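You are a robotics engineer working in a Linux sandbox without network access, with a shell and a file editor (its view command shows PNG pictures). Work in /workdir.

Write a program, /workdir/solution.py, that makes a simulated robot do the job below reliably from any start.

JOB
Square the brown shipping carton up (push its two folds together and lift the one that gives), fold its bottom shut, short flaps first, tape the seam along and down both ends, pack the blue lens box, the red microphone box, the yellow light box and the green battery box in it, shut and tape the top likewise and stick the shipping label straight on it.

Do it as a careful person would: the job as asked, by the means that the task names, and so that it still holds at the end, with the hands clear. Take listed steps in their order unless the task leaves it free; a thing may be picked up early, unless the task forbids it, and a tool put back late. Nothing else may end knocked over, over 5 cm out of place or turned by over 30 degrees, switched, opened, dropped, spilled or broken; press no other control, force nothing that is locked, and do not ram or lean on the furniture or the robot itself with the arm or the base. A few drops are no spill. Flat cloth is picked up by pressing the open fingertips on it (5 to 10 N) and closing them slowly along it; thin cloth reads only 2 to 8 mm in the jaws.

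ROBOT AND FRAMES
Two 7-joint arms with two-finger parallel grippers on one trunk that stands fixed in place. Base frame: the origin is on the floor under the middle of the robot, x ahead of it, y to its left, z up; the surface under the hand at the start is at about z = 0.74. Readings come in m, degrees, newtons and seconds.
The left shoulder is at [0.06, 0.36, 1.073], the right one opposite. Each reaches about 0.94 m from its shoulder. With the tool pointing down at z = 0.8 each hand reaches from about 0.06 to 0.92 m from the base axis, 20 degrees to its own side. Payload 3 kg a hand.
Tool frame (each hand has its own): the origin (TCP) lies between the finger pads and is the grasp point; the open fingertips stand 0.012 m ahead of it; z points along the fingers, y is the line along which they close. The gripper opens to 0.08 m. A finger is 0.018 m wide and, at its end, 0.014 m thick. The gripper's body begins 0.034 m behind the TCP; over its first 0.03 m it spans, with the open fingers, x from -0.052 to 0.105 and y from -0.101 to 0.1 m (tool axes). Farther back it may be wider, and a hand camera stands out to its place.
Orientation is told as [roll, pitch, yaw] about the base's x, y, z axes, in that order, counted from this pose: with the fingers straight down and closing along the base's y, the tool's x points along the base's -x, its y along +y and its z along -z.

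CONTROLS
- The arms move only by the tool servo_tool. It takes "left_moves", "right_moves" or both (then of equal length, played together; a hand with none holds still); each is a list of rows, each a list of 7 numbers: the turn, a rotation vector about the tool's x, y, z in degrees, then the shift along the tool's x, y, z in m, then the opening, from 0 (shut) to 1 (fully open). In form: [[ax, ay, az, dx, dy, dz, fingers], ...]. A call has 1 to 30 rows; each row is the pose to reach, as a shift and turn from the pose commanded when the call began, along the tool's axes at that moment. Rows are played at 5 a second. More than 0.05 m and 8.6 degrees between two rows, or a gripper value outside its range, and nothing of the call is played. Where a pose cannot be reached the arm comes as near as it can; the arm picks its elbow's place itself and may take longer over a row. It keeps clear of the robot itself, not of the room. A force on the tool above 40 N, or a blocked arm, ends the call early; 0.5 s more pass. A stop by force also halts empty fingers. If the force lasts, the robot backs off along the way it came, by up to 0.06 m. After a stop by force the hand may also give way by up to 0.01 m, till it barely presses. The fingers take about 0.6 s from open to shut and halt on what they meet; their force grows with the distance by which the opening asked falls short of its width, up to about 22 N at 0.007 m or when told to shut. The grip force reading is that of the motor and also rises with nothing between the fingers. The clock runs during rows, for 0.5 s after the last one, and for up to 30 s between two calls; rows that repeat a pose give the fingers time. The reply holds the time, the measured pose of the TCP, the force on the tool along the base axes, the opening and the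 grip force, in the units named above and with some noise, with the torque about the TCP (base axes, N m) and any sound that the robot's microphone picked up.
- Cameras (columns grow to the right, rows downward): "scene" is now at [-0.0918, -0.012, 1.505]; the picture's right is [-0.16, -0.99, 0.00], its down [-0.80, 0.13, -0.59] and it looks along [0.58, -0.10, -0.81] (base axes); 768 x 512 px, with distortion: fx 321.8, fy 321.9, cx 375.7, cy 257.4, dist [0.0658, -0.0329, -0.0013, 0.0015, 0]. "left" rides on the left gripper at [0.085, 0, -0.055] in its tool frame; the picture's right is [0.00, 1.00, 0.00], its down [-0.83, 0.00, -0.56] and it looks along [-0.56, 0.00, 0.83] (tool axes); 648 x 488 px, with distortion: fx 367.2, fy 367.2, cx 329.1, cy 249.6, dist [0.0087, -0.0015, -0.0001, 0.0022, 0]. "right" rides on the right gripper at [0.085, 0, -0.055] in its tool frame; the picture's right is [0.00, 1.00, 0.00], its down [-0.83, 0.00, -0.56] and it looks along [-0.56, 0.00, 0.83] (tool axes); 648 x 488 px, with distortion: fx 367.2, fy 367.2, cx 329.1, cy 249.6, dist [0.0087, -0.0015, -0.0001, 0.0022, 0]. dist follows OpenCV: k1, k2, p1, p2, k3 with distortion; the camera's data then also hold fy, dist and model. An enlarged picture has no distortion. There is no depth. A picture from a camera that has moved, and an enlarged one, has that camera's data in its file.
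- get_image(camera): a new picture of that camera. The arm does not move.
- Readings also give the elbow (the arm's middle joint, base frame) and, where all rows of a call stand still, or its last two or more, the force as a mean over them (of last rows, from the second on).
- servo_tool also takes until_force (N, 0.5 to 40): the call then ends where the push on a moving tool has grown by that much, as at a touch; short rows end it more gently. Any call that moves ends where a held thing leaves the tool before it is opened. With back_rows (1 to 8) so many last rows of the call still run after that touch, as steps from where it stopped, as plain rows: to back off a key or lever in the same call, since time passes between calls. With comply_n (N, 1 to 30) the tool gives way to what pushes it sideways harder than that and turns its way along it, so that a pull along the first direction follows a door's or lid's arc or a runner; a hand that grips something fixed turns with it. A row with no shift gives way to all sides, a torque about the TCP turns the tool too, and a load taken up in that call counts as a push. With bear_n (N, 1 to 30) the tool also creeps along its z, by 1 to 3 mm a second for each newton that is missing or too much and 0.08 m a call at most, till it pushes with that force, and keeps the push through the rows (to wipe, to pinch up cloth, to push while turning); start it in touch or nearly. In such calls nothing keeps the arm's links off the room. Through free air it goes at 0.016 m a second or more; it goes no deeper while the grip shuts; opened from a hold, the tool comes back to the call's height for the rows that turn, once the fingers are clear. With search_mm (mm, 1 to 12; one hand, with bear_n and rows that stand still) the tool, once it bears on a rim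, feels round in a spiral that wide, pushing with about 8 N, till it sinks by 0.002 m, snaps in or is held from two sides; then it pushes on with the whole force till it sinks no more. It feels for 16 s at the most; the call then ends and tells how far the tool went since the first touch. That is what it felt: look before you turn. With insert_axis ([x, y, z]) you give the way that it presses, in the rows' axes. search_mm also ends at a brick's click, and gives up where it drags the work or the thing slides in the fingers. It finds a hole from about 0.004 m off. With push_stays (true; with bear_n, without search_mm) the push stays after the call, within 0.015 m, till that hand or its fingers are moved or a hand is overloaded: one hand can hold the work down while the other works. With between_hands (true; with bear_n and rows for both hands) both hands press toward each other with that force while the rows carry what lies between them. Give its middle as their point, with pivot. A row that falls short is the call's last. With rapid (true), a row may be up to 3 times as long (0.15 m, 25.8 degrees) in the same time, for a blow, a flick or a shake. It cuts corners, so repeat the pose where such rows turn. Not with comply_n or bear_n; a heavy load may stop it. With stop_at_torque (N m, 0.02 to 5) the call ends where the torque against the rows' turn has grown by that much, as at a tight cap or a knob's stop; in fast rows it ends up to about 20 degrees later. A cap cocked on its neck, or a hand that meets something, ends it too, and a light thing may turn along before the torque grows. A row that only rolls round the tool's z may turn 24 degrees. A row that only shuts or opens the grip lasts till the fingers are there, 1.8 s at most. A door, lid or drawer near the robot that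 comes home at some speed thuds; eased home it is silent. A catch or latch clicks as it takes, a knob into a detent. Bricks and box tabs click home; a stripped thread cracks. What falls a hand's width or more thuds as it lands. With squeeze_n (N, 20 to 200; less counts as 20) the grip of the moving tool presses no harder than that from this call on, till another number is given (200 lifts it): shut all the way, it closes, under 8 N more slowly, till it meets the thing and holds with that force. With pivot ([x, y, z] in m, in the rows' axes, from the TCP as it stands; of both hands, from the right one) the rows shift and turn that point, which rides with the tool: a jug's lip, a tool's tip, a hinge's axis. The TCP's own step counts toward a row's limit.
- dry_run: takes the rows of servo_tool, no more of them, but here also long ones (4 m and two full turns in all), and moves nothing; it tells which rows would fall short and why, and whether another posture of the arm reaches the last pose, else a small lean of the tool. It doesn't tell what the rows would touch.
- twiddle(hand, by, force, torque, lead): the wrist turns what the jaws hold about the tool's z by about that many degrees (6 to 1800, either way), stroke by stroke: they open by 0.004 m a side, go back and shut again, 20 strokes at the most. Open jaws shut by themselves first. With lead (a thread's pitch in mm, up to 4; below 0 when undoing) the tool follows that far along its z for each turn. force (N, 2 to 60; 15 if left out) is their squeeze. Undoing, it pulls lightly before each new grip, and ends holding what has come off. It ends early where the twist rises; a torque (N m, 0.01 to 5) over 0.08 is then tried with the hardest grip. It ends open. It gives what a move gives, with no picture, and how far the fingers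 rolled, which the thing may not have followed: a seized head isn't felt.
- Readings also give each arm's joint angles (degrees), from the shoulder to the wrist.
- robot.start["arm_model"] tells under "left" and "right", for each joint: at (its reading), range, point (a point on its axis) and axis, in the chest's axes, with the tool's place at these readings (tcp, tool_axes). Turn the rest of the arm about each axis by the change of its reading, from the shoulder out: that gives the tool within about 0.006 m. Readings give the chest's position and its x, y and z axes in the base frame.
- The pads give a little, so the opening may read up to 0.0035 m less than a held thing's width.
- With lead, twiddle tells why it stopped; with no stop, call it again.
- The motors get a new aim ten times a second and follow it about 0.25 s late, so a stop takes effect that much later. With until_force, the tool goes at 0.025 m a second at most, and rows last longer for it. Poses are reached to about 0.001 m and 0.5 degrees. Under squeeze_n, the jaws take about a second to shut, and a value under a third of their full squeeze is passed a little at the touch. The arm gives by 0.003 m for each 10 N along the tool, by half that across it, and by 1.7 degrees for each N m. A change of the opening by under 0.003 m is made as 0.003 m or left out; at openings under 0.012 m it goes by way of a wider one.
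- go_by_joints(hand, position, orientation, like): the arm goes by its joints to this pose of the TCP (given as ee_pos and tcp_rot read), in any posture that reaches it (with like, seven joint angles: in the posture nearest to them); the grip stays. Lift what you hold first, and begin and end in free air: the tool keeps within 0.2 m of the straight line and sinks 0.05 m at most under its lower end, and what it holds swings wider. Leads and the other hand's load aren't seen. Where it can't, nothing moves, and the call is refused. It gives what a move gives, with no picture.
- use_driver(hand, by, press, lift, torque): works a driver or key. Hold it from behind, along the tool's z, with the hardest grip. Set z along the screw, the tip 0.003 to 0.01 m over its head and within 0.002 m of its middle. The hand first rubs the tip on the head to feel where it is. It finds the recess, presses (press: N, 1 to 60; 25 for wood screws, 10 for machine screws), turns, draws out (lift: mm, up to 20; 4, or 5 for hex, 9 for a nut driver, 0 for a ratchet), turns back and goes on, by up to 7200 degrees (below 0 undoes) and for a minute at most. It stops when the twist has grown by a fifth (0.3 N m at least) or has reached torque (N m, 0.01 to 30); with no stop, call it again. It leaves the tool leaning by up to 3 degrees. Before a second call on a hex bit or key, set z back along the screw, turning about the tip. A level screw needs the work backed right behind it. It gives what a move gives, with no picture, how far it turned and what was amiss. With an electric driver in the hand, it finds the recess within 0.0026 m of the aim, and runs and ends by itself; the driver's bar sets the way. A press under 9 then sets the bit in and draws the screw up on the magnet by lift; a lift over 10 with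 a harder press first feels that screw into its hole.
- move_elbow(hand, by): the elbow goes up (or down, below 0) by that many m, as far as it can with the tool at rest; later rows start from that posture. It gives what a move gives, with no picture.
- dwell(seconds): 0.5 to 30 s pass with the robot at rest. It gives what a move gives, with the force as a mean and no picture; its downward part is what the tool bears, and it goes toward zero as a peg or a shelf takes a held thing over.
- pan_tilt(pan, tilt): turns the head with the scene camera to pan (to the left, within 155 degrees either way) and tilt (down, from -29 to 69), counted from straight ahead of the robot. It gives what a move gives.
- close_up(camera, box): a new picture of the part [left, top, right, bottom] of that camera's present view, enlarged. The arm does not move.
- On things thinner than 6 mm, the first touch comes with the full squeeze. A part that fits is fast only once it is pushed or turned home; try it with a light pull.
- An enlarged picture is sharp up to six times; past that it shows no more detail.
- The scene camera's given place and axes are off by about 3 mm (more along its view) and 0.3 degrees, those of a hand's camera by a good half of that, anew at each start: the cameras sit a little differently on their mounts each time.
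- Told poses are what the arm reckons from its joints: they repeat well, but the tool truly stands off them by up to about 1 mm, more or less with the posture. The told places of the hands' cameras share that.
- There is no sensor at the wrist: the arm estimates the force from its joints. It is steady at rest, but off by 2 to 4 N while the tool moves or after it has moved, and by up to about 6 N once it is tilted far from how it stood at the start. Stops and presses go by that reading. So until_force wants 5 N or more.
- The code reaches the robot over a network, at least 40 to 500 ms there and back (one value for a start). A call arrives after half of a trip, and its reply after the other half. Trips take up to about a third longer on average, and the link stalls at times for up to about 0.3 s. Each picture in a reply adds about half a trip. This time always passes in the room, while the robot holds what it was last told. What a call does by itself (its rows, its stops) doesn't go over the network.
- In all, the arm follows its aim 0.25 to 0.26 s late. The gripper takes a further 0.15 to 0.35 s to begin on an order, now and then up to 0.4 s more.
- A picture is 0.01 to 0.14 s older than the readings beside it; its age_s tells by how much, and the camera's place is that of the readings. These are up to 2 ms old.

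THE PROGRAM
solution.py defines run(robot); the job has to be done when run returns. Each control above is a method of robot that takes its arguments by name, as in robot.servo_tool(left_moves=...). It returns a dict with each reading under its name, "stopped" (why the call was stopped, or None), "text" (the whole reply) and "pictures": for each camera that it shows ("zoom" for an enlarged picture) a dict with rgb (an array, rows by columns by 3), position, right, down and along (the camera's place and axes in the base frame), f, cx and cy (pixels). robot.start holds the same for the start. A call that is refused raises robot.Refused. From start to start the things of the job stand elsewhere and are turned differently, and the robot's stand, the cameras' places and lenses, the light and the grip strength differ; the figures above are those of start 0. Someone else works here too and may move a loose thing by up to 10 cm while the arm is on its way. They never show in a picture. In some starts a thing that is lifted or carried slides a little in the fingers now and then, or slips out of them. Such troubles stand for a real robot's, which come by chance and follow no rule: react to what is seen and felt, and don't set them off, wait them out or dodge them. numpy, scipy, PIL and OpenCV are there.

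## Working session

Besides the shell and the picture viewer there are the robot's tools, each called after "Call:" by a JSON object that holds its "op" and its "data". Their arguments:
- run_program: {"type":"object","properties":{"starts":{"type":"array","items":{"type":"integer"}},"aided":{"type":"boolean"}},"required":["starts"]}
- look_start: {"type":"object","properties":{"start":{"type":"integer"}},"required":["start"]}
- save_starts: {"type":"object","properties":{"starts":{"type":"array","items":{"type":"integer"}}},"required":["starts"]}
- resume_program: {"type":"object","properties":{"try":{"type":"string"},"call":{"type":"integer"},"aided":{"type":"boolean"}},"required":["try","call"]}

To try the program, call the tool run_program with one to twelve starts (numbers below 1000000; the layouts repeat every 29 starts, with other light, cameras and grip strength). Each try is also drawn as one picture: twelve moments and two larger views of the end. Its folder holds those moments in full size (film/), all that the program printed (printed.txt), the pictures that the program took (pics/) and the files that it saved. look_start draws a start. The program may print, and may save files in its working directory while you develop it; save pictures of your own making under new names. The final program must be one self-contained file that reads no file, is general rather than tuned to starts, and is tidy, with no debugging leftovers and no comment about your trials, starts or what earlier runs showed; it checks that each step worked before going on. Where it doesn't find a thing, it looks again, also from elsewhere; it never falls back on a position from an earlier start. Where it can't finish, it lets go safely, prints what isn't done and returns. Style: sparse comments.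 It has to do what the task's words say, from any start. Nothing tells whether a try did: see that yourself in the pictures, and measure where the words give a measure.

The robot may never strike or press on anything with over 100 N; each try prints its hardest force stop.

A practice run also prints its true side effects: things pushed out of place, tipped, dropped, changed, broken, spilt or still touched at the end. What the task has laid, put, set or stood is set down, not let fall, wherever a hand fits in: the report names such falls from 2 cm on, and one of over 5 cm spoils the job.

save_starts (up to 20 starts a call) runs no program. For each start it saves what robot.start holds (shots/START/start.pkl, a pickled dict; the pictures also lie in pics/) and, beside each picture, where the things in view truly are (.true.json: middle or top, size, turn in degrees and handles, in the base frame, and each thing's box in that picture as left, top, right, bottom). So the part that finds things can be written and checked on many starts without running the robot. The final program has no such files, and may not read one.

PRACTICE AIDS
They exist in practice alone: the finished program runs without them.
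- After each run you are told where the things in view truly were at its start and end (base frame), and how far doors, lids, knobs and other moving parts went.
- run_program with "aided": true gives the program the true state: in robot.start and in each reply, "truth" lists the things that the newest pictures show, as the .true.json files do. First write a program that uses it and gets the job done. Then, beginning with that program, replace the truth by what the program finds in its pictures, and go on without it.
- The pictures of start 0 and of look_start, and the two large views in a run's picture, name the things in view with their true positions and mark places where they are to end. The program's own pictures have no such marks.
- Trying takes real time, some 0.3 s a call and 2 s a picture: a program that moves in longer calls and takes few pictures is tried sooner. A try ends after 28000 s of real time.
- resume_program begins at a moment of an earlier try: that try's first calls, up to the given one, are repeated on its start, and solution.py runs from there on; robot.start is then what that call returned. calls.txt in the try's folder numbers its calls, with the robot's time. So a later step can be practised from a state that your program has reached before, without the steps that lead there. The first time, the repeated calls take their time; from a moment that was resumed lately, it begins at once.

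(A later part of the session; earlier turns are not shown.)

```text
truly, at the start (base frame, m): brown shipping carton middle [0.447, 0.134, 0.742], turned -88.0 degrees; blue lens box middle [0.508, 0.437, 0.766], turned -86.0 degrees; brown shipping carton inside top [0.402, 0.132, 0.823], turned -88.0 degrees; red microphone box middle [0.482, 0.349, 0.76], turned -2.0 degrees; yellow light box middle [0.375, 0.439, 0.759], turned 3.0 degrees; green battery box middle [0.358, 0.349, 0.758], turned -5.0 degrees; shipping label middle [0.5, -0.347, 0.825], turned -90.0 degrees; shallow goods tray middle [0.43, 0.395, 0.747], turned -90.0 degrees; brown shipping carton back wall middle [0.454, -0.026, 0.751], turned to 178.0 degrees (shut 90.0, open 0.0); brown shipping carton back bottom flap middle [0.362, -0.03, 0.751], turned to 0.0 degrees (shut 90.0, open 0.0); brown shipping carton front bottom flap middle [0.356, 0.13, 0.742], turned to 0.0 degrees (shut 90.0, open 0.0); brown shipping carton left wall middle [0.446, 0.164, 0.748], turned to 2.0 degrees (shut 90.0, open 0.0); brown shipping carton left bottom flap middle [0.358, 0.16, 0.748], turned to 0.0 degrees (shut 90.0, open 0.0); brown shipping carton back top flap middle [0.545, -0.022, 0.751], turned to 0.0 degrees (shut 90.0, open 0.0); brown shipping carton front top flap middle [0.538, 0.138, 0.742], turned to 0.0 degrees (shut 90.0, open 0.0); brown shipping carton left top flap middle [0.533, 0.168, 0.748], turned to 0.0 degrees (shut 90.0, open 0.0)
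truly, at the end (base frame, m): brown shipping carton middle [0.49, 0.139, 0.792], turned -2.0 degrees; blue lens box middle [0.417, 0.072, 0.769], turned 175.0 degrees; brown shipping carton inside top [0.488, 0.057, 0.748], turned -2.0 degrees; red microphone box middle [0.495, 0.054, 0.759], turned -92.0 degrees; yellow light box middle [0.494, 0.087, 0.79], turned -92.0 degrees; green battery box middle [0.489, 0.019, 0.789], turned -2.0 degrees; shipping label middle [0.461, 0.019, 0.845], turned -92.0 degrees; brown shipping carton back top flap middle [0.49, 0.016, 0.843], turned to 90.1 degrees (shut 90.0, open 0.0); brown shipping carton front top flap middle [0.489, 0.098, 0.843], turned to 90.2 degrees (shut 90.0, open 0.0); brown shipping carton back wall middle [0.488, -0.025, 0.792], turned to 91.3 degrees (shut 90.0, open 0.0); red tape gun middle [0.444, -0.225, 0.779], turned 0.0 degrees; brown shipping carton right top flap middle [0.56, 0.054, 0.839], turned to 89.9 degrees (shut 90.0, open 0.0); brown shipping carton left top flap middle [0.418, 0.06, 0.839], turned to 89.9 degrees (shut 90.0, open 0.0); brown shipping carton right wall middle [0.601, 0.053, 0.792], turned to 88.7 degrees (shut 90.0, open 0.0); brown shipping carton back bottom flap middle [0.49, 0.016, 0.742], turned to 90.0 degrees (shut 90.0, open 0.0); brown shipping carton left wall middle [0.377, 0.061, 0.792], turned to 88.7 degrees (shut 90.0, open 0.0)
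truly, parts that move: brown shipping carton back wall turns from 90 (shut) to 0 (open) degrees: 178 at the start, 45 to 178 on the way, 91.3 at the end; brown shipping carton back bottom flap turns from 90 (shut) to 0 (open) degrees: 0 at the start, 0 to 90.4 on the way, 90 at the end; brown shipping carton front bottom flap turns from 90 (shut) to 0 (open) degrees: 0 at the start, 0 to 90.4 on the way, 90 at the end; brown shipping carton left wall turns from 90 (shut) to 0 (open) degrees: 2 at the start, 2 to 135 on the way, 88.7 at the end; brown shipping carton left bottom flap turns from 90 (shut) to 0 (open) degrees: 0 at the start, 0 to 172 on the way, 89.7 at the end; brown shipping carton back top flap turns from 90 (shut) to 0 (open) degrees: 0 at the start, -84.1 to 90.3 on the way, 90.1 at the end; brown shipping carton front top flap turns from 90 (shut) to 0 (open) degrees: 0 at the start, -84.2 to 90.3 on the way, 90.2 at the end; brown shipping carton left top flap turns from 90 (shut) to 0 (open) degrees: 0 at the start, 0 to 112.2 on the way, 89.9 at the end
The carton is packed, taped and labelled.

start 132458: the program ran to its end; ended at 626 s after 327 calls; force stops 0; side effects: none; picture: runs/103_start132458/film.png
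truly, at the start (base frame, m): brown shipping carton middle [0.511, 0.067, 0.742], turned -102.0 degrees; blue lens box middle [0.563, 0.374, 0.766], turned -86.0 degrees; brown shipping carton inside top [0.467, 0.076, 0.823], turned -102.0 degrees; red microphone box middle [0.537, 0.286, 0.76], turned -2.0 degrees; yellow light box middle [0.43, 0.375, 0.759], turned 3.0 degrees; green battery box middle [0.413, 0.285, 0.758], turned -5.0 degrees; shipping label middle [0.561, -0.41, 0.825], turned -90.0 degrees; shallow goods tray middle [0.485, 0.331, 0.747], turned -90.0 degrees; brown shipping carton back top flap middle [0.569, -0.108, 0.751], turned to 0.0 degrees (shut 90.0, open 0.0); brown shipping carton back wall middle [0.479, -0.09, 0.751], turned to 178.0 degrees (shut 90.0, open 0.0); brown shipping carton left bottom flap middle [0.431, 0.114, 0.748], turned to 0.0 degrees (shut 90.0, open 0.0); red tape gun middle [0.5, -0.286, 0.779], turned 0.0 degrees; brown shipping carton left wall middle [0.517, 0.096, 0.748], turned to 2.0 degrees (shut 90.0, open 0.0); brown shipping carton front top flap middle [0.601, 0.049, 0.742], turned to 0.0 degrees (shut 90.0, open 0.0); brown shipping carton back bottom flap middle [0.39, -0.072, 0.751], turned to 0.0 degrees (shut 90.0, open 0.0); brown shipping carton front bottom flap middle [0.422, 0.085, 0.742], turned to 0.0 degrees (shut 90.0, open 0.0)
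truly, at the end (base frame, m): brown shipping carton middle [0.51, 0.136, 0.792], turned 0.0 degrees; blue lens box middle [0.439, 0.066, 0.769], turned 177.0 degrees; brown shipping carton inside top [0.51, 0.055, 0.748], turned 0.0 degrees; red microphone box middle [0.517, 0.052, 0.759], turned -90.0 degrees; yellow light box middle [0.515, 0.084, 0.79], turned -90.0 degrees; green battery box middle [0.513, 0.015, 0.789], turned 0.0 degrees; shipping label middle [0.486, 0.016, 0.845], turned -90.0 degrees; brown shipping carton back top flap middle [0.514, 0.013, 0.843], turned to 90.0 degrees (shut 90.0, open 0.0); brown shipping carton front top flap middle [0.51, 0.096, 0.843], turned to 90.0 degrees (shut 90.0, open 0.0); brown shipping carton back wall middle [0.514, -0.027, 0.792], turned to 91.3 degrees (shut 90.0, open 0.0); brown shipping carton right top flap middle [0.583, 0.054, 0.839], turned to 89.7 degrees (shut 90.0, open 0.0); brown shipping carton left top flap middle [0.441, 0.055, 0.839], turned to 89.7 degrees (shut 90.0, open 0.0); red tape gun middle [0.503, -0.288, 0.779], turned 0.0 degrees; shallow goods tray middle [0.485, 0.331, 0.747], turned -90.0 degrees; brown shipping carton right wall middle [0.624, 0.054, 0.792], turned to 88.7 degrees (shut 90.0, open 0.0); brown shipping carton back bottom flap middle [0.514, 0.013, 0.742], turned to 90.0 degrees (shut 90.0, open 0.0)
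truly, parts that move: brown shipping carton back top flap turns from 90 (shut) to 0 (open) degrees: 0 at the start, -82.9 to 90.1 on the way, 90 at the end; brown shipping carton back wall turns from 90 (shut) to 0 (open) degrees: 178 at the start, 45 to 178 on the way, 91.3 at the end; brown shipping carton left bottom flap turns from 90 (shut) to 0 (open) degrees: 0 at the start, 0 to 172 on the way, 89.7 at the end; brown shipping carton left wall turns from 90 (shut) to 0 (open) degrees: 2 at the start, 2 to 135 on the way, 88.7 at the end; brown shipping carton front top flap turns from 90 (shut) to 0 (open) degrees: 0 at the start, -83.5 to 90.1 on the way, 90 at the end; brown shipping carton back bottom flap turns from 90 (shut) to 0 (open) degrees: 0 at the start, 0 to 90.3 on the way, 90 at the end; brown shipping carton front bottom flap turns from 90 (shut) to 0 (open) degrees: 0 at the start, 0 to 90.4 on the way, 90 at the end; brown shipping carton left top flap turns from 90 (shut) to 0 (open) degrees: 0 at the start, 0 to 111.7 on the way, 89.7 at the end
The carton is packed, taped and labelled.

start 212325: the program ran to its end; ended at 621 s after 324 calls; force stops 0; side effects: none; picture: runs/103_start212325/film.png
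truly, at the start (base frame, m): brown shipping carton middle [0.552, 0.038, 0.742], turned -83.0 degrees; blue lens box middle [0.657, 0.324, 0.766], turned -91.0 degrees; brown shipping carton inside top [0.508, 0.032, 0.823], turned -83.0 degrees; red microphone box middle [0.624, 0.238, 0.76], turned -7.0 degrees; yellow light box middle [0.525, 0.337, 0.759], turned -2.0 degrees; green battery box middle [0.5, 0.249, 0.758], turned -10.0 degrees; shipping label middle [0.583, -0.457, 0.825], turned -95.0 degrees; shallow goods tray middle [0.576, 0.288, 0.747], turned -95.0 degrees; brown shipping carton back wall middle [0.573, -0.121, 0.751], turned to 178.0 degrees (shut 90.0, open 0.0); brown shipping carton back top flap middle [0.663, -0.109, 0.751], turned to 0.0 degrees (shut 90.0, open 0.0); brown shipping carton back bottom flap middle [0.482, -0.133, 0.751], turned to 0.0 degrees (shut 90.0, open 0.0); red tape gun middle [0.533, -0.328, 0.779], turned -5.0 degrees; brown shipping carton left top flap middle [0.635, 0.079, 0.748], turned to 0.0 degrees (shut 90.0, open 0.0); brown shipping carton front top flap middle [0.643, 0.049, 0.742], turned to 0.0 degrees (shut 90.0, open 0.0); brown shipping carton left wall middle [0.548, 0.067, 0.748], turned to 2.0 degrees (shut 90.0, open 0.0); brown shipping carton front bottom flap middle [0.462, 0.026, 0.742], turned to 0.0 degrees (shut 90.0, open 0.0)
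truly, at the end (base frame, m): brown shipping carton middle [0.547, 0.121, 0.792], turned 0.0 degrees; blue lens box middle [0.477, 0.052, 0.769], turned 178.0 degrees; brown shipping carton inside top [0.547, 0.039, 0.748], turned 0.0 degrees; red microphone box middle [0.554, 0.038, 0.759], turned -89.0 degrees; yellow light box middle [0.552, 0.07, 0.79], turned -89.0 degrees; green battery box middle [0.551, 0.002, 0.789], turned 2.0 degrees; shipping label middle [0.523, 0.0, 0.845], turned -90.0 degrees; brown shipping carton back top flap middle [0.549, -0.002, 0.843], turned to 90.1 degrees (shut 90.0, open 0.0); brown shipping carton front top flap middle [0.547, 0.08, 0.843], turned to 90.2 degrees (shut 90.0, open 0.0); brown shipping carton back wall middle [0.549, -0.043, 0.792], turned to 91.2 degrees (shut 90.0, open 0.0); brown shipping carton right top flap middle [0.619, 0.038, 0.839], turned to 89.9 degrees (shut 90.0, open 0.0); brown shipping carton left top flap middle [0.477, 0.04, 0.839], turned to 89.9 degrees (shut 90.0, open 0.0); shallow goods tray middle [0.576, 0.288, 0.747], turned -95.0 degrees; red tape gun middle [0.537, -0.328, 0.779], turned -5.0 degrees; brown shipping carton right wall middle [0.66, 0.038, 0.792], turned to 88.8 degrees (shut 90.0, open 0.0); brown shipping carton back bottom flap middle [0.549, -0.002, 0.742], turned to 90.0 degrees (shut 90.0, open 0.0)
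truly, parts that move: brown shipping carton back wall turns from 90 (shut) to 0 (open) degrees: 178 at the start, 45 to 178 on the way, 91.2 at the end; brown shipping carton back top flap turns from 90 (shut) to 0 (open) degrees: 0 at the start, -83 to 90.3 on the way, 90.1 at the end; brown shipping carton back bottom flap turns from 90 (shut) to 0 (open) degrees: 0 at the start, 0 to 90.3 on the way, 90 at the end; brown shipping carton left top flap turns from 90 (shut) to 0 (open) degrees: 0 at the start, 0 to 110.5 on the way, 89.9 at the end; brown shipping carton front top flap turns from 90 (shut) to 0 (open) degrees: 0 at the start, -83.9 to 90.3 on the way, 90.2 at the end; brown shipping carton left wall turns from 90 (shut) to 0 (open) degrees: 2 at the start, 2 to 135 on the way, 88.8 at the end; brown shipping carton front bottom flap turns from 90 (shut) to 0 (open) degrees: 0 at the start, 0 to 90.3 on the way, 90 at the end; brown shipping carton right wall turns from 90 (shut) to 0 (open) degrees: 2 at the start, 2 to 135 on the way, 88.8 at the end
The carton is packed, taped and labelled.

start 290220: the program ran to its end; ended at 724 s after 327 calls; force stops 0; side effects: none; picture: runs/103_start290220/film.png
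truly, at the start (base frame, m): brown shipping carton middle [0.557, 0.113, 0.742], turned -99.0 degrees; blue lens box middle [0.612, 0.415, 0.766], turned -86.0 degrees; brown shipping carton inside top [0.513, 0.12, 0.823], turned -99.0 degrees; red microphone box middle [0.585, 0.327, 0.76], turned -2.0 degrees; yellow light box middle [0.479, 0.417, 0.759], turned 3.0 degrees; green battery box middle [0.461, 0.327, 0.758], turned -5.0 degrees; shipping label middle [0.603, -0.369, 0.825], turned -90.0 degrees; brown shipping carton back bottom flap middle [0.443, -0.031, 0.751], turned to 0.0 degrees (shut 90.0, open 0.0); brown shipping carton back wall middle [0.533, -0.045, 0.751], turned to 178.0 degrees (shut 90.0, open 0.0); brown shipping carton back top flap middle [0.624, -0.059, 0.751], turned to 0.0 degrees (shut 90.0, open 0.0); red tape gun middle [0.543, -0.244, 0.779], turned 0.0 degrees; shallow goods tray middle [0.533, 0.373, 0.747], turned -90.0 degrees; brown shipping carton front bottom flap middle [0.467, 0.127, 0.742], turned to 0.0 degrees (shut 90.0, open 0.0); brown shipping carton left bottom flap middle [0.475, 0.156, 0.748], turned to 0.0 degrees (shut 90.0, open 0.0); brown shipping carton left wall middle [0.562, 0.143, 0.748], turned to 2.0 degrees (shut 90.0, open 0.0); brown shipping carton front top flap middle [0.648, 0.099, 0.742], turned to 0.0 degrees (shut 90.0, open 0.0)
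truly, at the end (base frame, m): brown shipping carton middle [0.542, 0.125, 0.792], turned 0.0 degrees; blue lens box middle [0.472, 0.055, 0.769], turned 178.0 degrees; brown shipping carton inside top [0.542, 0.043, 0.748], turned 0.0 degrees; red microphone box middle [0.55, 0.041, 0.759], turned -90.0 degrees; yellow light box middle [0.548, 0.073, 0.79], turned -90.0 degrees; green battery box middle [0.546, 0.004, 0.789], turned 0.0 degrees; shipping label middle [0.517, 0.003, 0.845], turned -90.0 degrees; brown shipping carton back top flap middle [0.545, 0.002, 0.843], turned to 90.1 degrees (shut 90.0, open 0.0); brown shipping carton front top flap middle [0.542, 0.084, 0.843], turned to 90.2 degrees (shut 90.0, open 0.0); brown shipping carton back wall middle [0.545, -0.039, 0.792], turned to 91.2 degrees (shut 90.0, open 0.0); red tape gun middle [0.546, -0.244, 0.779], turned 0.0 degrees; brown shipping carton right top flap middle [0.614, 0.043, 0.839], turned to 89.9 degrees (shut 90.0, open 0.0); brown shipping carton left top flap middle [0.472, 0.044, 0.839], turned to 89.9 degrees (shut 90.0, open 0.0); shallow goods tray middle [0.534, 0.373, 0.747], turned -90.0 degrees; brown shipping carton right wall middle [0.655, 0.043, 0.792], turned to 88.8 degrees (shut 90.0, open 0.0); brown shipping carton left wall middle [0.431, 0.043, 0.792], turned to 88.8 degrees (shut 90.0, open 0.0)
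truly, parts that move: brown shipping carton back bottom flap turns from 90 (shut) to 0 (open) degrees: 0 at the start, 0 to 90.4 on the way, 90 at the end; brown shipping carton back wall turns from 90 (shut) to 0 (open) degrees: 178 at the start, 45 to 178 on the way, 91.2 at the end; brown shipping carton back top flap turns from 90 (shut) to 0 (open) degrees: 0 at the start, -83.1 to 90.3 on the way, 90.1 at the end; brown shipping carton front bottom flap turns from 90 (shut) to 0 (open) degrees: 0 at the start, 0 to 90.4 on the way, 90 at the end; brown shipping carton left bottom flap turns from 90 (shut) to 0 (open) degrees: 0 at the start, 0 to 172 on the way, 89.7 at the end; brown shipping carton left wall turns from 90 (shut) to 0 (open) degrees: 2 at the start, 2 to 135 on the way, 88.8 at the end; brown shipping carton front top flap turns from 90 (shut) to 0 (open) degrees: 0 at the start, -83.4 to 90.3 on the way, 90.2 at the end; brown shipping carton right wall turns from 90 (shut) to 0 (open) degrees: 2 at the start, 2 to 135 on the way, 88.8 at the end
The carton is packed, taped and labelled.

start 415328: the program ran to its end; ended at 507 s after 300 calls; force stops 1, the hardest at 40 N; side effects: none; picture: runs/103_start415328/film.png
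truly, at the start (base frame, m): brown shipping carton middle [0.465, 0.145, 0.742], turned -90.0 degrees; blue lens box middle [0.558, 0.437, 0.766], turned -86.0 degrees; brown shipping carton inside top [0.42, 0.145, 0.823], turned -90.0 degrees; red microphone box middle [0.532, 0.349, 0.76], turned -2.0 degrees; yellow light box middle [0.425, 0.439, 0.759], turned 3.0 degrees; green battery box middle [0.408, 0.349, 0.758], turned -5.0 degrees; shipping label middle [0.55, -0.347, 0.825], turned -90.0 degrees; carton leaflet middle [0.79, 0.05, 0.873], turned -90.0 degrees; shallow goods tray middle [0.48, 0.395, 0.747], turned -90.0 degrees; brown shipping carton back top flap middle [0.556, -0.015, 0.751], turned to 0.0 degrees (shut 90.0, open 0.0); brown shipping carton front top flap middle [0.556, 0.145, 0.742], turned to 0.0 degrees (shut 90.0, open 0.0); brown shipping carton left top flap middle [0.552, 0.175, 0.748], turned to 0.0 degrees (shut 90.0, open 0.0); brown shipping carton back wall middle [0.465, -0.015, 0.751], turned to 178.0 degrees (shut 90.0, open 0.0); brown shipping carton left wall middle [0.465, 0.175, 0.748], turned to 2.0 degrees (shut 90.0, open 0.0); red tape gun middle [0.49, -0.223, 0.779], turned 0.0 degrees; brown shipping carton left bottom flap middle [0.378, 0.175, 0.748], turned to 0.0 degrees (shut 90.0, open 0.0)
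truly, at the end (base frame, m): brown shipping carton middle [0.559, 0.147, 0.792], turned 1.0 degrees; blue lens box middle [0.489, 0.076, 0.769], turned -180.0 degrees; brown shipping carton inside top [0.56, 0.065, 0.748], turned 1.0 degrees; red microphone box middle [0.566, 0.063, 0.76], turned -89.0 degrees; yellow light box middle [0.563, 0.094, 0.791], turned -88.0 degrees; green battery box middle [0.563, 0.025, 0.79], turned 2.0 degrees; shipping label middle [0.55, -0.347, 0.825], turned -90.0 degrees; brown shipping carton right top flap middle [0.675, 0.067, 0.88], turned to -0.1 degrees (shut 90.0, open 0.0); brown shipping carton left top flap middle [0.451, 0.063, 0.88], turned to 0.1 degrees (shut 90.0, open 0.0); brown shipping carton back top flap middle [0.568, -0.044, 0.874], turned to -41.3 degrees (shut 90.0, open 0.0); carton leaflet middle [0.79, 0.05, 0.873], turned -90.0 degrees; brown shipping carton right wall middle [0.675, 0.067, 0.792], turned to 87.6 degrees (shut 90.0, open 0.0); brown shipping carton front top flap middle [0.558, 0.174, 0.873], turned to -41.8 degrees (shut 90.0, open 0.0); brown shipping carton left wall middle [0.451, 0.063, 0.792], turned to 87.6 degrees (shut 90.0, open 0.0); brown shipping carton back wall middle [0.568, -0.017, 0.792], turned to 92.4 degrees (shut 90.0, open 0.0); brown shipping carton right bottom flap middle [0.634, 0.065, 0.746], turned to 90.0 degrees (shut 90.0, open 0.0)
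truly, parts that move: brown shipping carton back top flap turns from 90 (shut) to 0 (open) degrees: 0 at the start, -83.7 to 0.8 on the way, -41.3 at the end; brown shipping carton front top flap turns from 90 (shut) to 0 (open) degrees: 0 at the start, -85 to 1.7 on the way, -41.8 at the end; brown shipping carton left top flap turns from 90 (shut) to 0 (open) degrees: 0 at the start, 0 to 0.1 on the way, 0.1 at the end; brown shipping carton back wall turns from 90 (shut) to 0 (open) degrees: 178 at the start, 45 to 178 on the way, 92.4 at the end; brown shipping carton left wall turns from 90 (shut) to 0 (open) degrees: 2 at the start, 2 to 135 on the way, 87.6 at the end; brown shipping carton left bottom flap turns from 90 (shut) to 0 (open) degrees: 0 at the start, 0 to 172 on the way, 90 at the end; brown shipping carton back bottom flap turns from 90 (shut) to 0 (open) degrees: 0 at the start, 0 to 90.4 on the way, 90.2 at the end; brown shipping carton right top flap turns from 90 (shut) to 0 (open) degrees: -0 at the start, -0.1 to 0.1 on the way, -0.1 at the end
Stopped: the right hand could not reach its goal. Not done: folding the top shut, taping the top, laying the label on, pressing the label down.

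start 547772: the program ran to its end; ended at 761 s after 323 calls; force stops 0; side effects: none; picture: runs/103_start547772/film.png
truly, at the start (base frame, m): brown shipping carton middle [0.49, -0.016, 0.742], turned -76.0 degrees; blue lens box middle [0.568, 0.277, 0.766], turned -88.0 degrees; brown shipping carton inside top [0.447, -0.027, 0.823], turned -76.0 degrees; red microphone box middle [0.538, 0.19, 0.76], turned -4.0 degrees; yellow light box middle [0.435, 0.284, 0.759], turned 1.0 degrees; green battery box middle [0.414, 0.195, 0.758], turned -7.0 degrees; shipping label middle [0.53, -0.506, 0.825], turned -92.0 degrees; shallow goods tray middle [0.488, 0.238, 0.747], turned -92.0 degrees; brown shipping carton back wall middle [0.528, -0.172, 0.751], turned to 178.0 degrees (shut 90.0, open 0.0); brown shipping carton back bottom flap middle [0.44, -0.194, 0.751], turned to 0.0 degrees (shut 90.0, open 0.0); brown shipping carton back top flap middle [0.617, -0.15, 0.751], turned to 0.0 degrees (shut 90.0, open 0.0); brown shipping carton left top flap middle [0.568, 0.034, 0.748], turned to 0.0 degrees (shut 90.0, open 0.0); brown shipping carton front bottom flap middle [0.401, -0.038, 0.742], turned to 0.0 degrees (shut 90.0, open 0.0); brown shipping carton left wall middle [0.483, 0.013, 0.748], turned to 2.0 degrees (shut 90.0, open 0.0); brown shipping carton left bottom flap middle [0.398, -0.008, 0.748], turned to 0.0 degrees (shut 90.0, open 0.0); red tape gun middle [0.474, -0.38, 0.779], turned -2.0 degrees
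truly, at the end (base frame, m): brown shipping carton middle [0.529, 0.095, 0.792], turned 0.0 degrees; blue lens box middle [0.457, 0.026, 0.769], turned 177.0 degrees; brown shipping carton inside top [0.529, 0.013, 0.748], turned 0.0 degrees; red microphone box middle [0.535, 0.012, 0.759], turned -90.0 degrees; yellow light box middle [0.532, 0.044, 0.79], turned -89.0 degrees; green battery box middle [0.532, -0.025, 0.789], turned 1.0 degrees; shipping label middle [0.504, -0.025, 0.845], turned -90.0 degrees; brown shipping carton back top flap middle [0.532, -0.028, 0.843], turned to 90.1 degrees (shut 90.0, open 0.0); brown shipping carton front top flap middle [0.529, 0.054, 0.843], turned to 90.2 degrees (shut 90.0, open 0.0); brown shipping carton back wall middle [0.532, -0.069, 0.792], turned to 91.3 degrees (shut 90.0, open 0.0); brown shipping carton right top flap middle [0.602, 0.012, 0.839], turned to 89.9 degrees (shut 90.0, open 0.0); brown shipping carton left top flap middle [0.46, 0.014, 0.839], turned to 89.9 degrees (shut 90.0, open 0.0); shallow goods tray middle [0.488, 0.238, 0.747], turned -92.0 degrees; brown shipping carton right wall middle [0.643, 0.013, 0.792], turned to 88.7 degrees (shut 90.0, open 0.0); brown shipping carton back bottom flap middle [0.532, -0.028, 0.742], turned to 90.0 degrees (shut 90.0, open 0.0); brown shipping carton left wall middle [0.419, 0.014, 0.792], turned to 88.7 degrees (shut 90.0, open 0.0)
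truly, parts that move: brown shipping carton back wall turns from 90 (shut) to 0 (open) degrees: 178 at the start, 45 to 178 on the way, 91.3 at the end; brown shipping carton back bottom flap turns from 90 (shut) to 0 (open) degrees: 0 at the start, 0 to 90.4 on the way, 90 at the end; brown shipping carton back top flap turns from 90 (shut) to 0 (open) degrees: 0 at the start, -84 to 90.3 on the way, 90.1 at the end; brown shipping carton left top flap turns from 90 (shut) to 0 (open) degrees: 0 at the start, 0 to 111.8 on the way, 89.9 at the end; brown shipping carton front bottom flap turns from 90 (shut) to 0 (open) degrees: 0 at the start, 0 to 90.4 on the way, 90 at the end; brown shipping carton left wall turns from 90 (shut) to 0 (open) degrees: 2 at the start, 2 to 135 on the way, 88.7 at the end; brown shipping carton left bottom flap turns from 90 (shut) to 0 (open) degrees: 0 at the start, 0 to 172 on the way, 89.7 at the end; brown shipping carton front top flap turns from 90 (shut) to 0 (open) degrees: 0 at the start, -82.8 to 90.3 on the way, 90.2 at the end
The carton is packed, taped and labelled.

start 680245: the program ran to its end; ended at 648 s after 326 calls; force stops 0; side effects: none; picture: runs/103_start680245/film.png
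truly, at the start (base frame, m): brown shipping carton middle [0.606, 0.091, 0.742], turned -99.0 degrees; blue lens box middle [0.71, 0.377, 0.766], turned -87.0 degrees; brown shipping carton inside top [0.562, 0.098, 0.823], turned -99.0 degrees; red microphone box middle [0.683, 0.29, 0.76], turned -3.0 degrees; yellow light box middle [0.577, 0.381, 0.759], turned 2.0 degrees; green battery box middle [0.559, 0.291, 0.758], turned -6.0 degrees; shipping label middle [0.695, -0.407, 0.825], turned -91.0 degrees; brown shipping carton back bottom flap middle [0.491, -0.052, 0.751], turned to 0.0 degrees (shut 90.0, open 0.0); brown shipping carton right bottom flap middle [0.49, -0.083, 0.745], turned to -0.0 degrees (shut 90.0, open 0.0); brown shipping carton back wall middle [0.581, -0.066, 0.751], turned to 178.0 degrees (shut 90.0, open 0.0); brown shipping carton left bottom flap middle [0.524, 0.135, 0.748], turned to 0.0 degrees (shut 90.0, open 0.0); brown shipping carton front bottom flap middle [0.516, 0.106, 0.742], turned to 0.0 degrees (shut 90.0, open 0.0); shallow goods tray middle [0.632, 0.336, 0.747], turned -91.0 degrees; brown shipping carton left wall middle [0.611, 0.121, 0.748], turned to 2.0 degrees (shut 90.0, open 0.0); brown shipping carton back top flap middle [0.671, -0.081, 0.751], turned to 0.0 degrees (shut 90.0, open 0.0)
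truly, at the end (base frame, m): brown shipping carton middle [0.549, 0.122, 0.792], turned 0.0 degrees; blue lens box middle [0.478, 0.052, 0.769], turned -3.0 degrees; brown shipping carton inside top [0.549, 0.04, 0.748], turned 0.0 degrees; red microphone box middle [0.556, 0.038, 0.759], turned -89.0 degrees; yellow light box middle [0.552, 0.068, 0.79], turned -89.0 degrees; green battery box middle [0.552, 0.001, 0.789], turned 1.0 degrees; shipping label middle [0.523, 0.0, 0.845], turned -90.0 degrees; brown shipping carton front top flap middle [0.549, 0.081, 0.843], turned to 90.2 degrees (shut 90.0, open 0.0); brown shipping carton back top flap middle [0.553, -0.001, 0.843], turned to 90.1 degrees (shut 90.0, open 0.0); brown shipping carton back wall middle [0.553, -0.042, 0.792], turned to 91.1 degrees (shut 90.0, open 0.0); brown shipping carton right top flap middle [0.622, 0.039, 0.839], turned to 89.9 degrees (shut 90.0, open 0.0); brown shipping carton left top flap middle [0.48, 0.04, 0.839], turned to 89.9 degrees (shut 90.0, open 0.0); red tape gun middle [0.639, -0.284, 0.779], turned 0.0 degrees; shallow goods tray middle [0.632, 0.336, 0.747], turned -91.0 degrees; brown shipping carton right wall middle [0.663, 0.04, 0.792], turned to 88.9 degrees (shut 90.0, open 0.0); brown shipping carton left wall middle [0.439, 0.039, 0.792], turned to 88.9 degrees (shut 90.0, open 0.0)
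truly, parts that move: brown shipping carton back bottom flap turns from 90 (shut) to 0 (open) degrees: 0 at the start, 0 to 90.4 on the way, 90 at the end; brown shipping carton right bottom flap turns from 90 (shut) to 0 (open) degrees: -0 at the start, -0 to 172 on the way, 89.7 at the end; brown shipping carton back wall turns from 90 (shut) to 0 (open) degrees: 178 at the start, 45 to 178 on the way, 91.1 at the end; brown shipping carton left bottom flap turns from 90 (shut) to 0 (open) degrees: 0 at the start, 0 to 172 on the way, 89.7 at the end; brown shipping carton front bottom flap turns from 90 (shut) to 0 (open) degrees: 0 at the start, 0 to 90.4 on the way, 90 at the end; brown shipping carton left wall turns from 90 (shut) to 0 (open) degrees: 2 at the start, 2 to 135 on the way, 88.9 at the end; brown shipping carton back top flap turns from 90 (shut) to 0 (open) degrees: 0 at the start, -83.4 to 90.3 on the way, 90.1 at the end; brown shipping carton right top flap turns from 90 (shut) to 0 (open) degrees: -0 at the start, -0 to 111.1 on the way, 89.9 at the end
The carton is packed, taped and labelled.

start 812051: the program ran to its end; ended at 673 s after 327 calls; force stops 0; side effects: none; picture: runs/103_start812051/film.png
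truly, at the start (base frame, m): brown shipping carton middle [0.5, 0.129, 0.742], turned -86.0 degrees; blue lens box middle [0.594, 0.415, 0.766], turned -89.0 degrees; brown shipping carton inside top [0.456, 0.126, 0.823], turned -86.0 degrees; red microphone box middle [0.562, 0.329, 0.76], turned -5.0 degrees; yellow light box middle [0.461, 0.425, 0.759], turned 0.0 degrees; green battery box middle [0.439, 0.336, 0.758], turned -8.0 degrees; shipping label middle [0.538, -0.367, 0.825], turned -93.0 degrees; brown shipping carton back top flap middle [0.603, -0.024, 0.751], turned to 0.0 degrees (shut 90.0, open 0.0); shallow goods tray middle [0.513, 0.378, 0.747], turned -93.0 degrees; brown shipping carton back wall middle [0.512, -0.031, 0.751], turned to 178.0 degrees (shut 90.0, open 0.0); brown shipping carton front top flap middle [0.592, 0.135, 0.742], turned to 0.0 degrees (shut 90.0, open 0.0); carton leaflet middle [0.875, 0.167, 0.873], turned -81.0 degrees; brown shipping carton left top flap middle [0.585, 0.165, 0.748], turned to 0.0 degrees (shut 90.0, open 0.0); red tape gun middle [0.486, -0.239, 0.779], turned -3.0 degrees; brown shipping carton left wall middle [0.498, 0.159, 0.748], turned to 2.0 degrees (shut 90.0, open 0.0); brown shipping carton left bottom flap middle [0.411, 0.153, 0.748], turned to 0.0 degrees (shut 90.0, open 0.0)
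truly, at the end (base frame, m): brown shipping carton middle [0.548, 0.119, 0.792], turned -1.0 degrees; blue lens box middle [0.475, 0.049, 0.769], turned 176.0 degrees; brown shipping carton inside top [0.546, 0.038, 0.748], turned -1.0 degrees; red microphone box middle [0.552, 0.036, 0.759], turned -90.0 degrees; yellow light box middle [0.55, 0.069, 0.79], turned -90.0 degrees; green battery box middle [0.549, 0.0, 0.789], turned 1.0 degrees; shipping label middle [0.521, -0.002, 0.845], turned -91.0 degrees; brown shipping carton back top flap middle [0.548, -0.004, 0.843], turned to 90.1 degrees (shut 90.0, open 0.0); brown shipping carton front top flap middle [0.547, 0.079, 0.843], turned to 90.2 degrees (shut 90.0, open 0.0); brown shipping carton back wall middle [0.547, -0.044, 0.792], turned to 91.3 degrees (shut 90.0, open 0.0); red tape gun middle [0.489, -0.242, 0.779], turned -3.0 degrees; brown shipping carton right top flap middle [0.619, 0.035, 0.839], turned to 89.9 degrees (shut 90.0, open 0.0); brown shipping carton left top flap middle [0.477, 0.04, 0.839], turned to 89.9 degrees (shut 90.0, open 0.0); brown shipping carton right wall middle [0.66, 0.035, 0.792], turned to 88.7 degrees (shut 90.0, open 0.0); brown shipping carton left wall middle [0.436, 0.04, 0.792], turned to 88.7 degrees (shut 90.0, open 0.0); brown shipping carton back bottom flap middle [0.548, -0.004, 0.742], turned to 90.0 degrees (shut 90.0, open 0.0)
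truly, parts that move: brown shipping carton back top flap turns from 90 (shut) to 0 (open) degrees: 0 at the start, -83.7 to 90.3 on the way, 90.1 at the end; brown shipping carton back wall turns from 90 (shut) to 0 (open) degrees: 178 at the start, 45 to 178 on the way, 91.3 at the end; brown shipping carton front top flap turns from 90 (shut) to 0 (open) degrees: 0 at the start, -83.2 to 90.3 on the way, 90.2 at the end; brown shipping carton left top flap turns from 90 (shut) to 0 (open) degrees: 0 at the start, 0 to 112.6 on the way, 89.9 at the end; brown shipping carton left wall turns from 90 (shut) to 0 (open) degrees: 2 at the start, 2 to 135 on the way, 88.7 at the end; brown shipping carton left bottom flap turns from 90 (shut) to 0 (open) degrees: 0 at the start, 0 to 172 on the way, 89.7 at the end; brown shipping carton right wall turns from 90 (shut) to 0 (open) degrees: 2 at the start, 2 to 135 on the way, 88.7 at the end; brown shipping carton right top flap turns from 90 (shut) to 0 (open) degrees: -0 at the start, -0 to 111.3 on the way, 89.9 at the end
The carton is packed, taped and labelled.

start 966680: the program ran to its end; ended at 749 s after 337 calls; force stops 0; side effects: none; picture: runs/103_start966680/film.png
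truly, at the start (base frame, m): brown shipping carton middle [0.536, -0.023, 0.742], turned -98.0 degrees; blue lens box middle [0.608, 0.287, 0.766], turned -86.0 degrees; brown shipping carton inside top [0.492, -0.017, 0.823], turned -98.0 degrees; red microphone box middle [0.582, 0.199, 0.76], turned -2.0 degrees; yellow light box middle [0.475, 0.289, 0.759], turned 3.0 degrees; green battery box middle [0.458, 0.199, 0.758], turned -5.0 degrees; shipping label middle [0.6, -0.497, 0.825], turned -90.0 degrees; brown shipping carton back wall middle [0.515, -0.181, 0.751], turned to 178.0 degrees (shut 90.0, open 0.0); brown shipping carton back top flap middle [0.605, -0.194, 0.751], turned to 0.0 degrees (shut 90.0, open 0.0); brown shipping carton back bottom flap middle [0.424, -0.169, 0.751], turned to 0.0 degrees (shut 90.0, open 0.0); red tape gun middle [0.54, -0.372, 0.779], turned 0.0 degrees; brown shipping carton front top flap middle [0.627, -0.035, 0.742], turned to 0.0 degrees (shut 90.0, open 0.0); brown shipping carton left top flap middle [0.627, -0.005, 0.748], turned to 0.0 degrees (shut 90.0, open 0.0); brown shipping carton left wall middle [0.54, 0.007, 0.748], turned to 2.0 degrees (shut 90.0, open 0.0); brown shipping carton front bottom flap middle [0.446, -0.011, 0.742], turned to 0.0 degrees (shut 90.0, open 0.0); brown shipping carton left bottom flap middle [0.454, 0.019, 0.748], turned to 0.0 degrees (shut 90.0, open 0.0)
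truly, at the end (base frame, m): brown shipping carton middle [0.527, 0.103, 0.792], turned 0.0 degrees; blue lens box middle [0.456, 0.033, 0.769], turned 178.0 degrees; brown shipping carton inside top [0.527, 0.021, 0.748], turned 0.0 degrees; red microphone box middle [0.533, 0.02, 0.759], turned -90.0 degrees; yellow light box middle [0.531, 0.053, 0.79], turned -89.0 degrees; green battery box middle [0.53, -0.019, 0.789], turned 0.0 degrees; shipping label middle [0.505, -0.017, 0.846], turned -90.0 degrees; brown shipping carton back top flap middle [0.53, -0.02, 0.843], turned to 90.0 degrees (shut 90.0, open 0.0); brown shipping carton front top flap middle [0.527, 0.062, 0.843], turned to 90.1 degrees (shut 90.0, open 0.0); brown shipping carton back wall middle [0.53, -0.061, 0.792], turned to 91.2 degrees (shut 90.0, open 0.0); brown shipping carton right top flap middle [0.6, 0.02, 0.839], turned to 89.8 degrees (shut 90.0, open 0.0); brown shipping carton left top flap middle [0.458, 0.022, 0.839], turned to 89.8 degrees (shut 90.0, open 0.0); shallow goods tray middle [0.53, 0.245, 0.747], turned -90.0 degrees; brown shipping carton right wall middle [0.641, 0.021, 0.792], turned to 88.8 degrees (shut 90.0, open 0.0); brown shipping carton back bottom flap middle [0.53, -0.02, 0.742], turned to 90.0 degrees (shut 90.0, open 0.0); brown shipping carton left wall middle [0.417, 0.021, 0.792], turned to 88.8 degrees (shut 90.0, open 0.0)
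truly, parts that move: brown shipping carton back wall turns from 90 (shut) to 0 (open) degrees: 178 at the start, 45 to 178 on the way, 91.2 at the end; brown shipping carton back top flap turns from 90 (shut) to 0 (open) degrees: 0 at the start, -83.4 to 90.3 on the way, 90 at the end; brown shipping carton back bottom flap turns from 90 (shut) to 0 (open) degrees: 0 at the start, 0 to 90.4 on the way, 90 at the end; brown shipping carton front top flap turns from 90 (shut) to 0 (open) degrees: 0 at the start, -82.6 to 90.3 on the way, 90.1 at the end; brown shipping carton left top flap turns from 90 (shut) to 0 (open) degrees: 0 at the start, 0 to 109.8 on the way, 89.8 at the end; brown shipping carton left wall turns from 90 (shut) to 0 (open) degrees: 2 at the start, 2 to 135 on the way, 88.8 at the end; brown shipping carton front bottom flap turns from 90 (shut) to 0 (open) degrees: 0 at the start, 0 to 90.4 on the way, 90 at the end; brown shipping carton left bottom flap turns from 90 (shut) to 0 (open) degrees: 0 at the start, 0 to 172 on the way, 89.7 at the end
The carton is packed, taped and labelled.
```

```bash
cd /workdir
cat > seq.py <<'EOF'
import glob,sys
r,a,b=sys.argv[1],int(sys.argv[2]),int(sys.argv[3])
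L=[l.split() for l in open(f'runs/{r}/calls.txt')]
fs=[f.split('/')[-1][:-4] for f in sorted(glob.glob(f'runs/{r}/pics/*.png')) if '/000_' not in f]
i=0; out=[]; t0=0
for l in L:
    t=float(l[1]); s=''
    if l[3] in('get_image','close_up'): s='#%s=%s'%(l[0],fs[i]); i+=1
    if a<=int(l[0])<=b: out.append(s or '%s%.1f'%('' if l[3][0]=='s' else l[3][0],t-t0))
    t0=t
print(r,' '.join(out))
EOF
python3 seq.py 103_start51546 70 310; python3 seq.py 103_start415328 1 300
```

```text
103_start51546 #70=090_right 1.5 #72=093_right 1.9 #74=095_right 3.5 2.4 #77=099_right 2.1 #79=101_right 5.3 6.1 1.8 2.0 1.9 1.2 1.3 #87=111_right 3.2 2.3 2.5 2.6 3.8 1.1 1.8 3.0 4.5 1.6 2.0 1.2 4.1 3.9 4.5 5.1 3.1 3.3 1.2 2.6 2.9 7.6 3.0 2.3 1.8 3.5 #114=144_left #115=145_right 4.0 #117=148_left 3.5 3.5 #120=151_right 3.5 2.6 g1.6 2.3 2.1 1.8 2.4 7.0 2.1 2.8 2.5 1.8 4.4 3.5 #135=169_left #136=170_right 3.0 1.6 3.1 2.9 1.8 #142=176_left #143=177_right 2.4 3.3 1.5 g2.3 #148=183_left 2.2 #150=185_left 4.0 2.2 1.5 2.0 4.0 2.5 4.3 2.1 4.2 #160=197_left 1.3 4.0 1.5 #164=201_left 2.5 #166=203_left 3.3 2.2 1.5 2.1 3.5 2.4 4.8 2.2 3.6 #176=214_left 1.3 3.2 1.4 #180=219_left 1.7 #182=221_left 4.0 2.3 1.5 2.1 3.5 2.5 3.4 2.1 3.2 #192=232_left 1.3 2.3 1.5 #196=236_left 1.6 #198=238_left 2.4 #200=240_left 1.8 #202=242_left 3.9 2.3 1.6 2.8 1.1 2.4 2.1 g2.0 #211=252_left #212=253_right 2.2 1.9 1.5 g1.9 #217=258_left 1.7 #219=260_left 3.9 2.3 1.5 2.1 3.0 2.4 3.5 2.3 3.5 #229=271_left 2.6 g2.1 #232=275_left #233=276_right 2.9 2.2 2.4 g2.1 1.6 3.5 2.1 4.1 3.3 2.4 3.6 1.7 3.0 3.4 2.0 1.7 2.2 #251=295_left #252=296_right 2.3 2.3 2.1 1.8 1.3 1.2 2.6 1.6 #261=306_left #262=307_right 3.9 1.6 #265=310_right 1.4 #267=312_right 1.9 #269=314_right 3.5 2.2 #272=317_right 2.3 #274=319_right 5.3 5.7 3.3 3.2 3.4 2.2 1.6 2.2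 5.7 g1.4 #285=331_left #286=332_right 2.2 g1.6 2.4 2.0 1.9 1.2 1.3 1.8 1.6 #296=343_left #297=344_right 3.9 1.7 #300=347_right 2.3 3.4 p1.6 #304=351_scene #305=352_zoom 3.6 #307=354_right 2.4 3.6 p1.3
103_start415328 1.4 3.2 p1.1 #4=005_scene #5=006_zoom #6=007_left #7=008_right 1.9 g1.3 #10=011_right 2.3 #12=014_left #13=015_right 2.0 1.0 1.5 1.0 2.0 1.0 2.0 #21=024_left #22=026_right 1.8 1.4 2.2 2.6 3.4 4.4 4.2 2.6 3.6 #32=040_left 4.5 1.8 2.2 1.4 4.5 g1.8 #39=049_left #40=050_right 3.2 6.6 1.6 2.4 2.4 2.2 #47=060_left #48=061_right 2.1 3.7 1.4 1.8 #53=067_left #54=068_right 1.8 2.0 1.8 3.4 2.2 1.1 1.6 1.2 g1.6 #64=081_left #65=082_right 3.5 1.7 g1.4 #69=087_right 1.1 #71=089_right 1.5 #73=091_right 3.2 1.9 #76=095_right 1.7 #78=097_right 4.9 5.7 1.6 1.6 1.6 1.0 #85=106_right 2.8 2.0 2.2 2.4 3.4 0.8 1.6 2.8 4.1 1.4 1.6 1.0 3.8 3.6 4.1 4.8 2.8 3.0 1.0 2.3 1.9 6.6 2.8 2.0 1.6 3.9 #112=139_left #113=140_right 3.6 #115=143_left 3.1 3.2 #118=146_right 3.1 1.6 g1.3 2.0 1.8 1.6 2.1 6.6 1.8 2.6 2.2 1.6 4.0 3.1 #133=164_left #134=165_right 1.9 1.5 1.3 2.0 1.2 1.5 #141=172_left #142=173_right 2.3 g1.0 #145=176_left #146=177_right 2.0 1.4 2.8 1.7 1.4 #152=184_left #153=185_right 1.8 3.2 1.2 g1.9 #158=191_left 1.4 #160=193_left 3.0 1.9 1.2 1.8 3.3 2.2 3.9 2.0 4.0 #170=204_left 0.9 2.8 1.2 #174=208_left 1.3 #176=210_left 3.0 2.0 1.1 1.8 3.0 2.2 4.4 2.0 3.3 #186=222_left 0.9 3.0 1.2 #190=226_left 1.4 #192=228_left 3.0 2.0 1.1 1.8 3.2 2.4 3.2 1.9 3.0 #202=239_left 0.9 2.2 1.2 #206=243_left 1.4 #208=245_left 3.0 2.1 1.2 1.8 2.7 2.2 3.2 2.0 3.2 #218=256_left 2.2 g2.1 #221=259_left #222=260_right 2.4 g1.4 1.7 2.0 g1.9 0.8 1.0 1.2 3.3 g1.6 #233=272_left #234=273_right 1.5 #236=275_left #237=276_right 2.5 1.8 2.1 g1.8 0.8 1.0 1.2 3.3 g1.5 #247=287_left #248=288_right 1.4 #250=290_left #251=291_right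 2.4 1.8 2.0 g1.8 0.8 0.8 1.2 3.4 g1.4 #261=302_left #262=303_right 1.5 #264=305_left #265=306_right 2.4 1.8 2.1 g1.8 0.8 0.9 1.2 3.5 g1.5 #275=316_left #276=317_right 1.4 #278=319_left #279=320_right 2.6 1.8 2.0 g1.9 1.0 0.8 1.2 3.4 g1.5 #289=331_left #290=332_right 1.4 #292=334_left #293=335_right 2.4 1.8 2.0 g1.9 0.9 1.0 1.1
```

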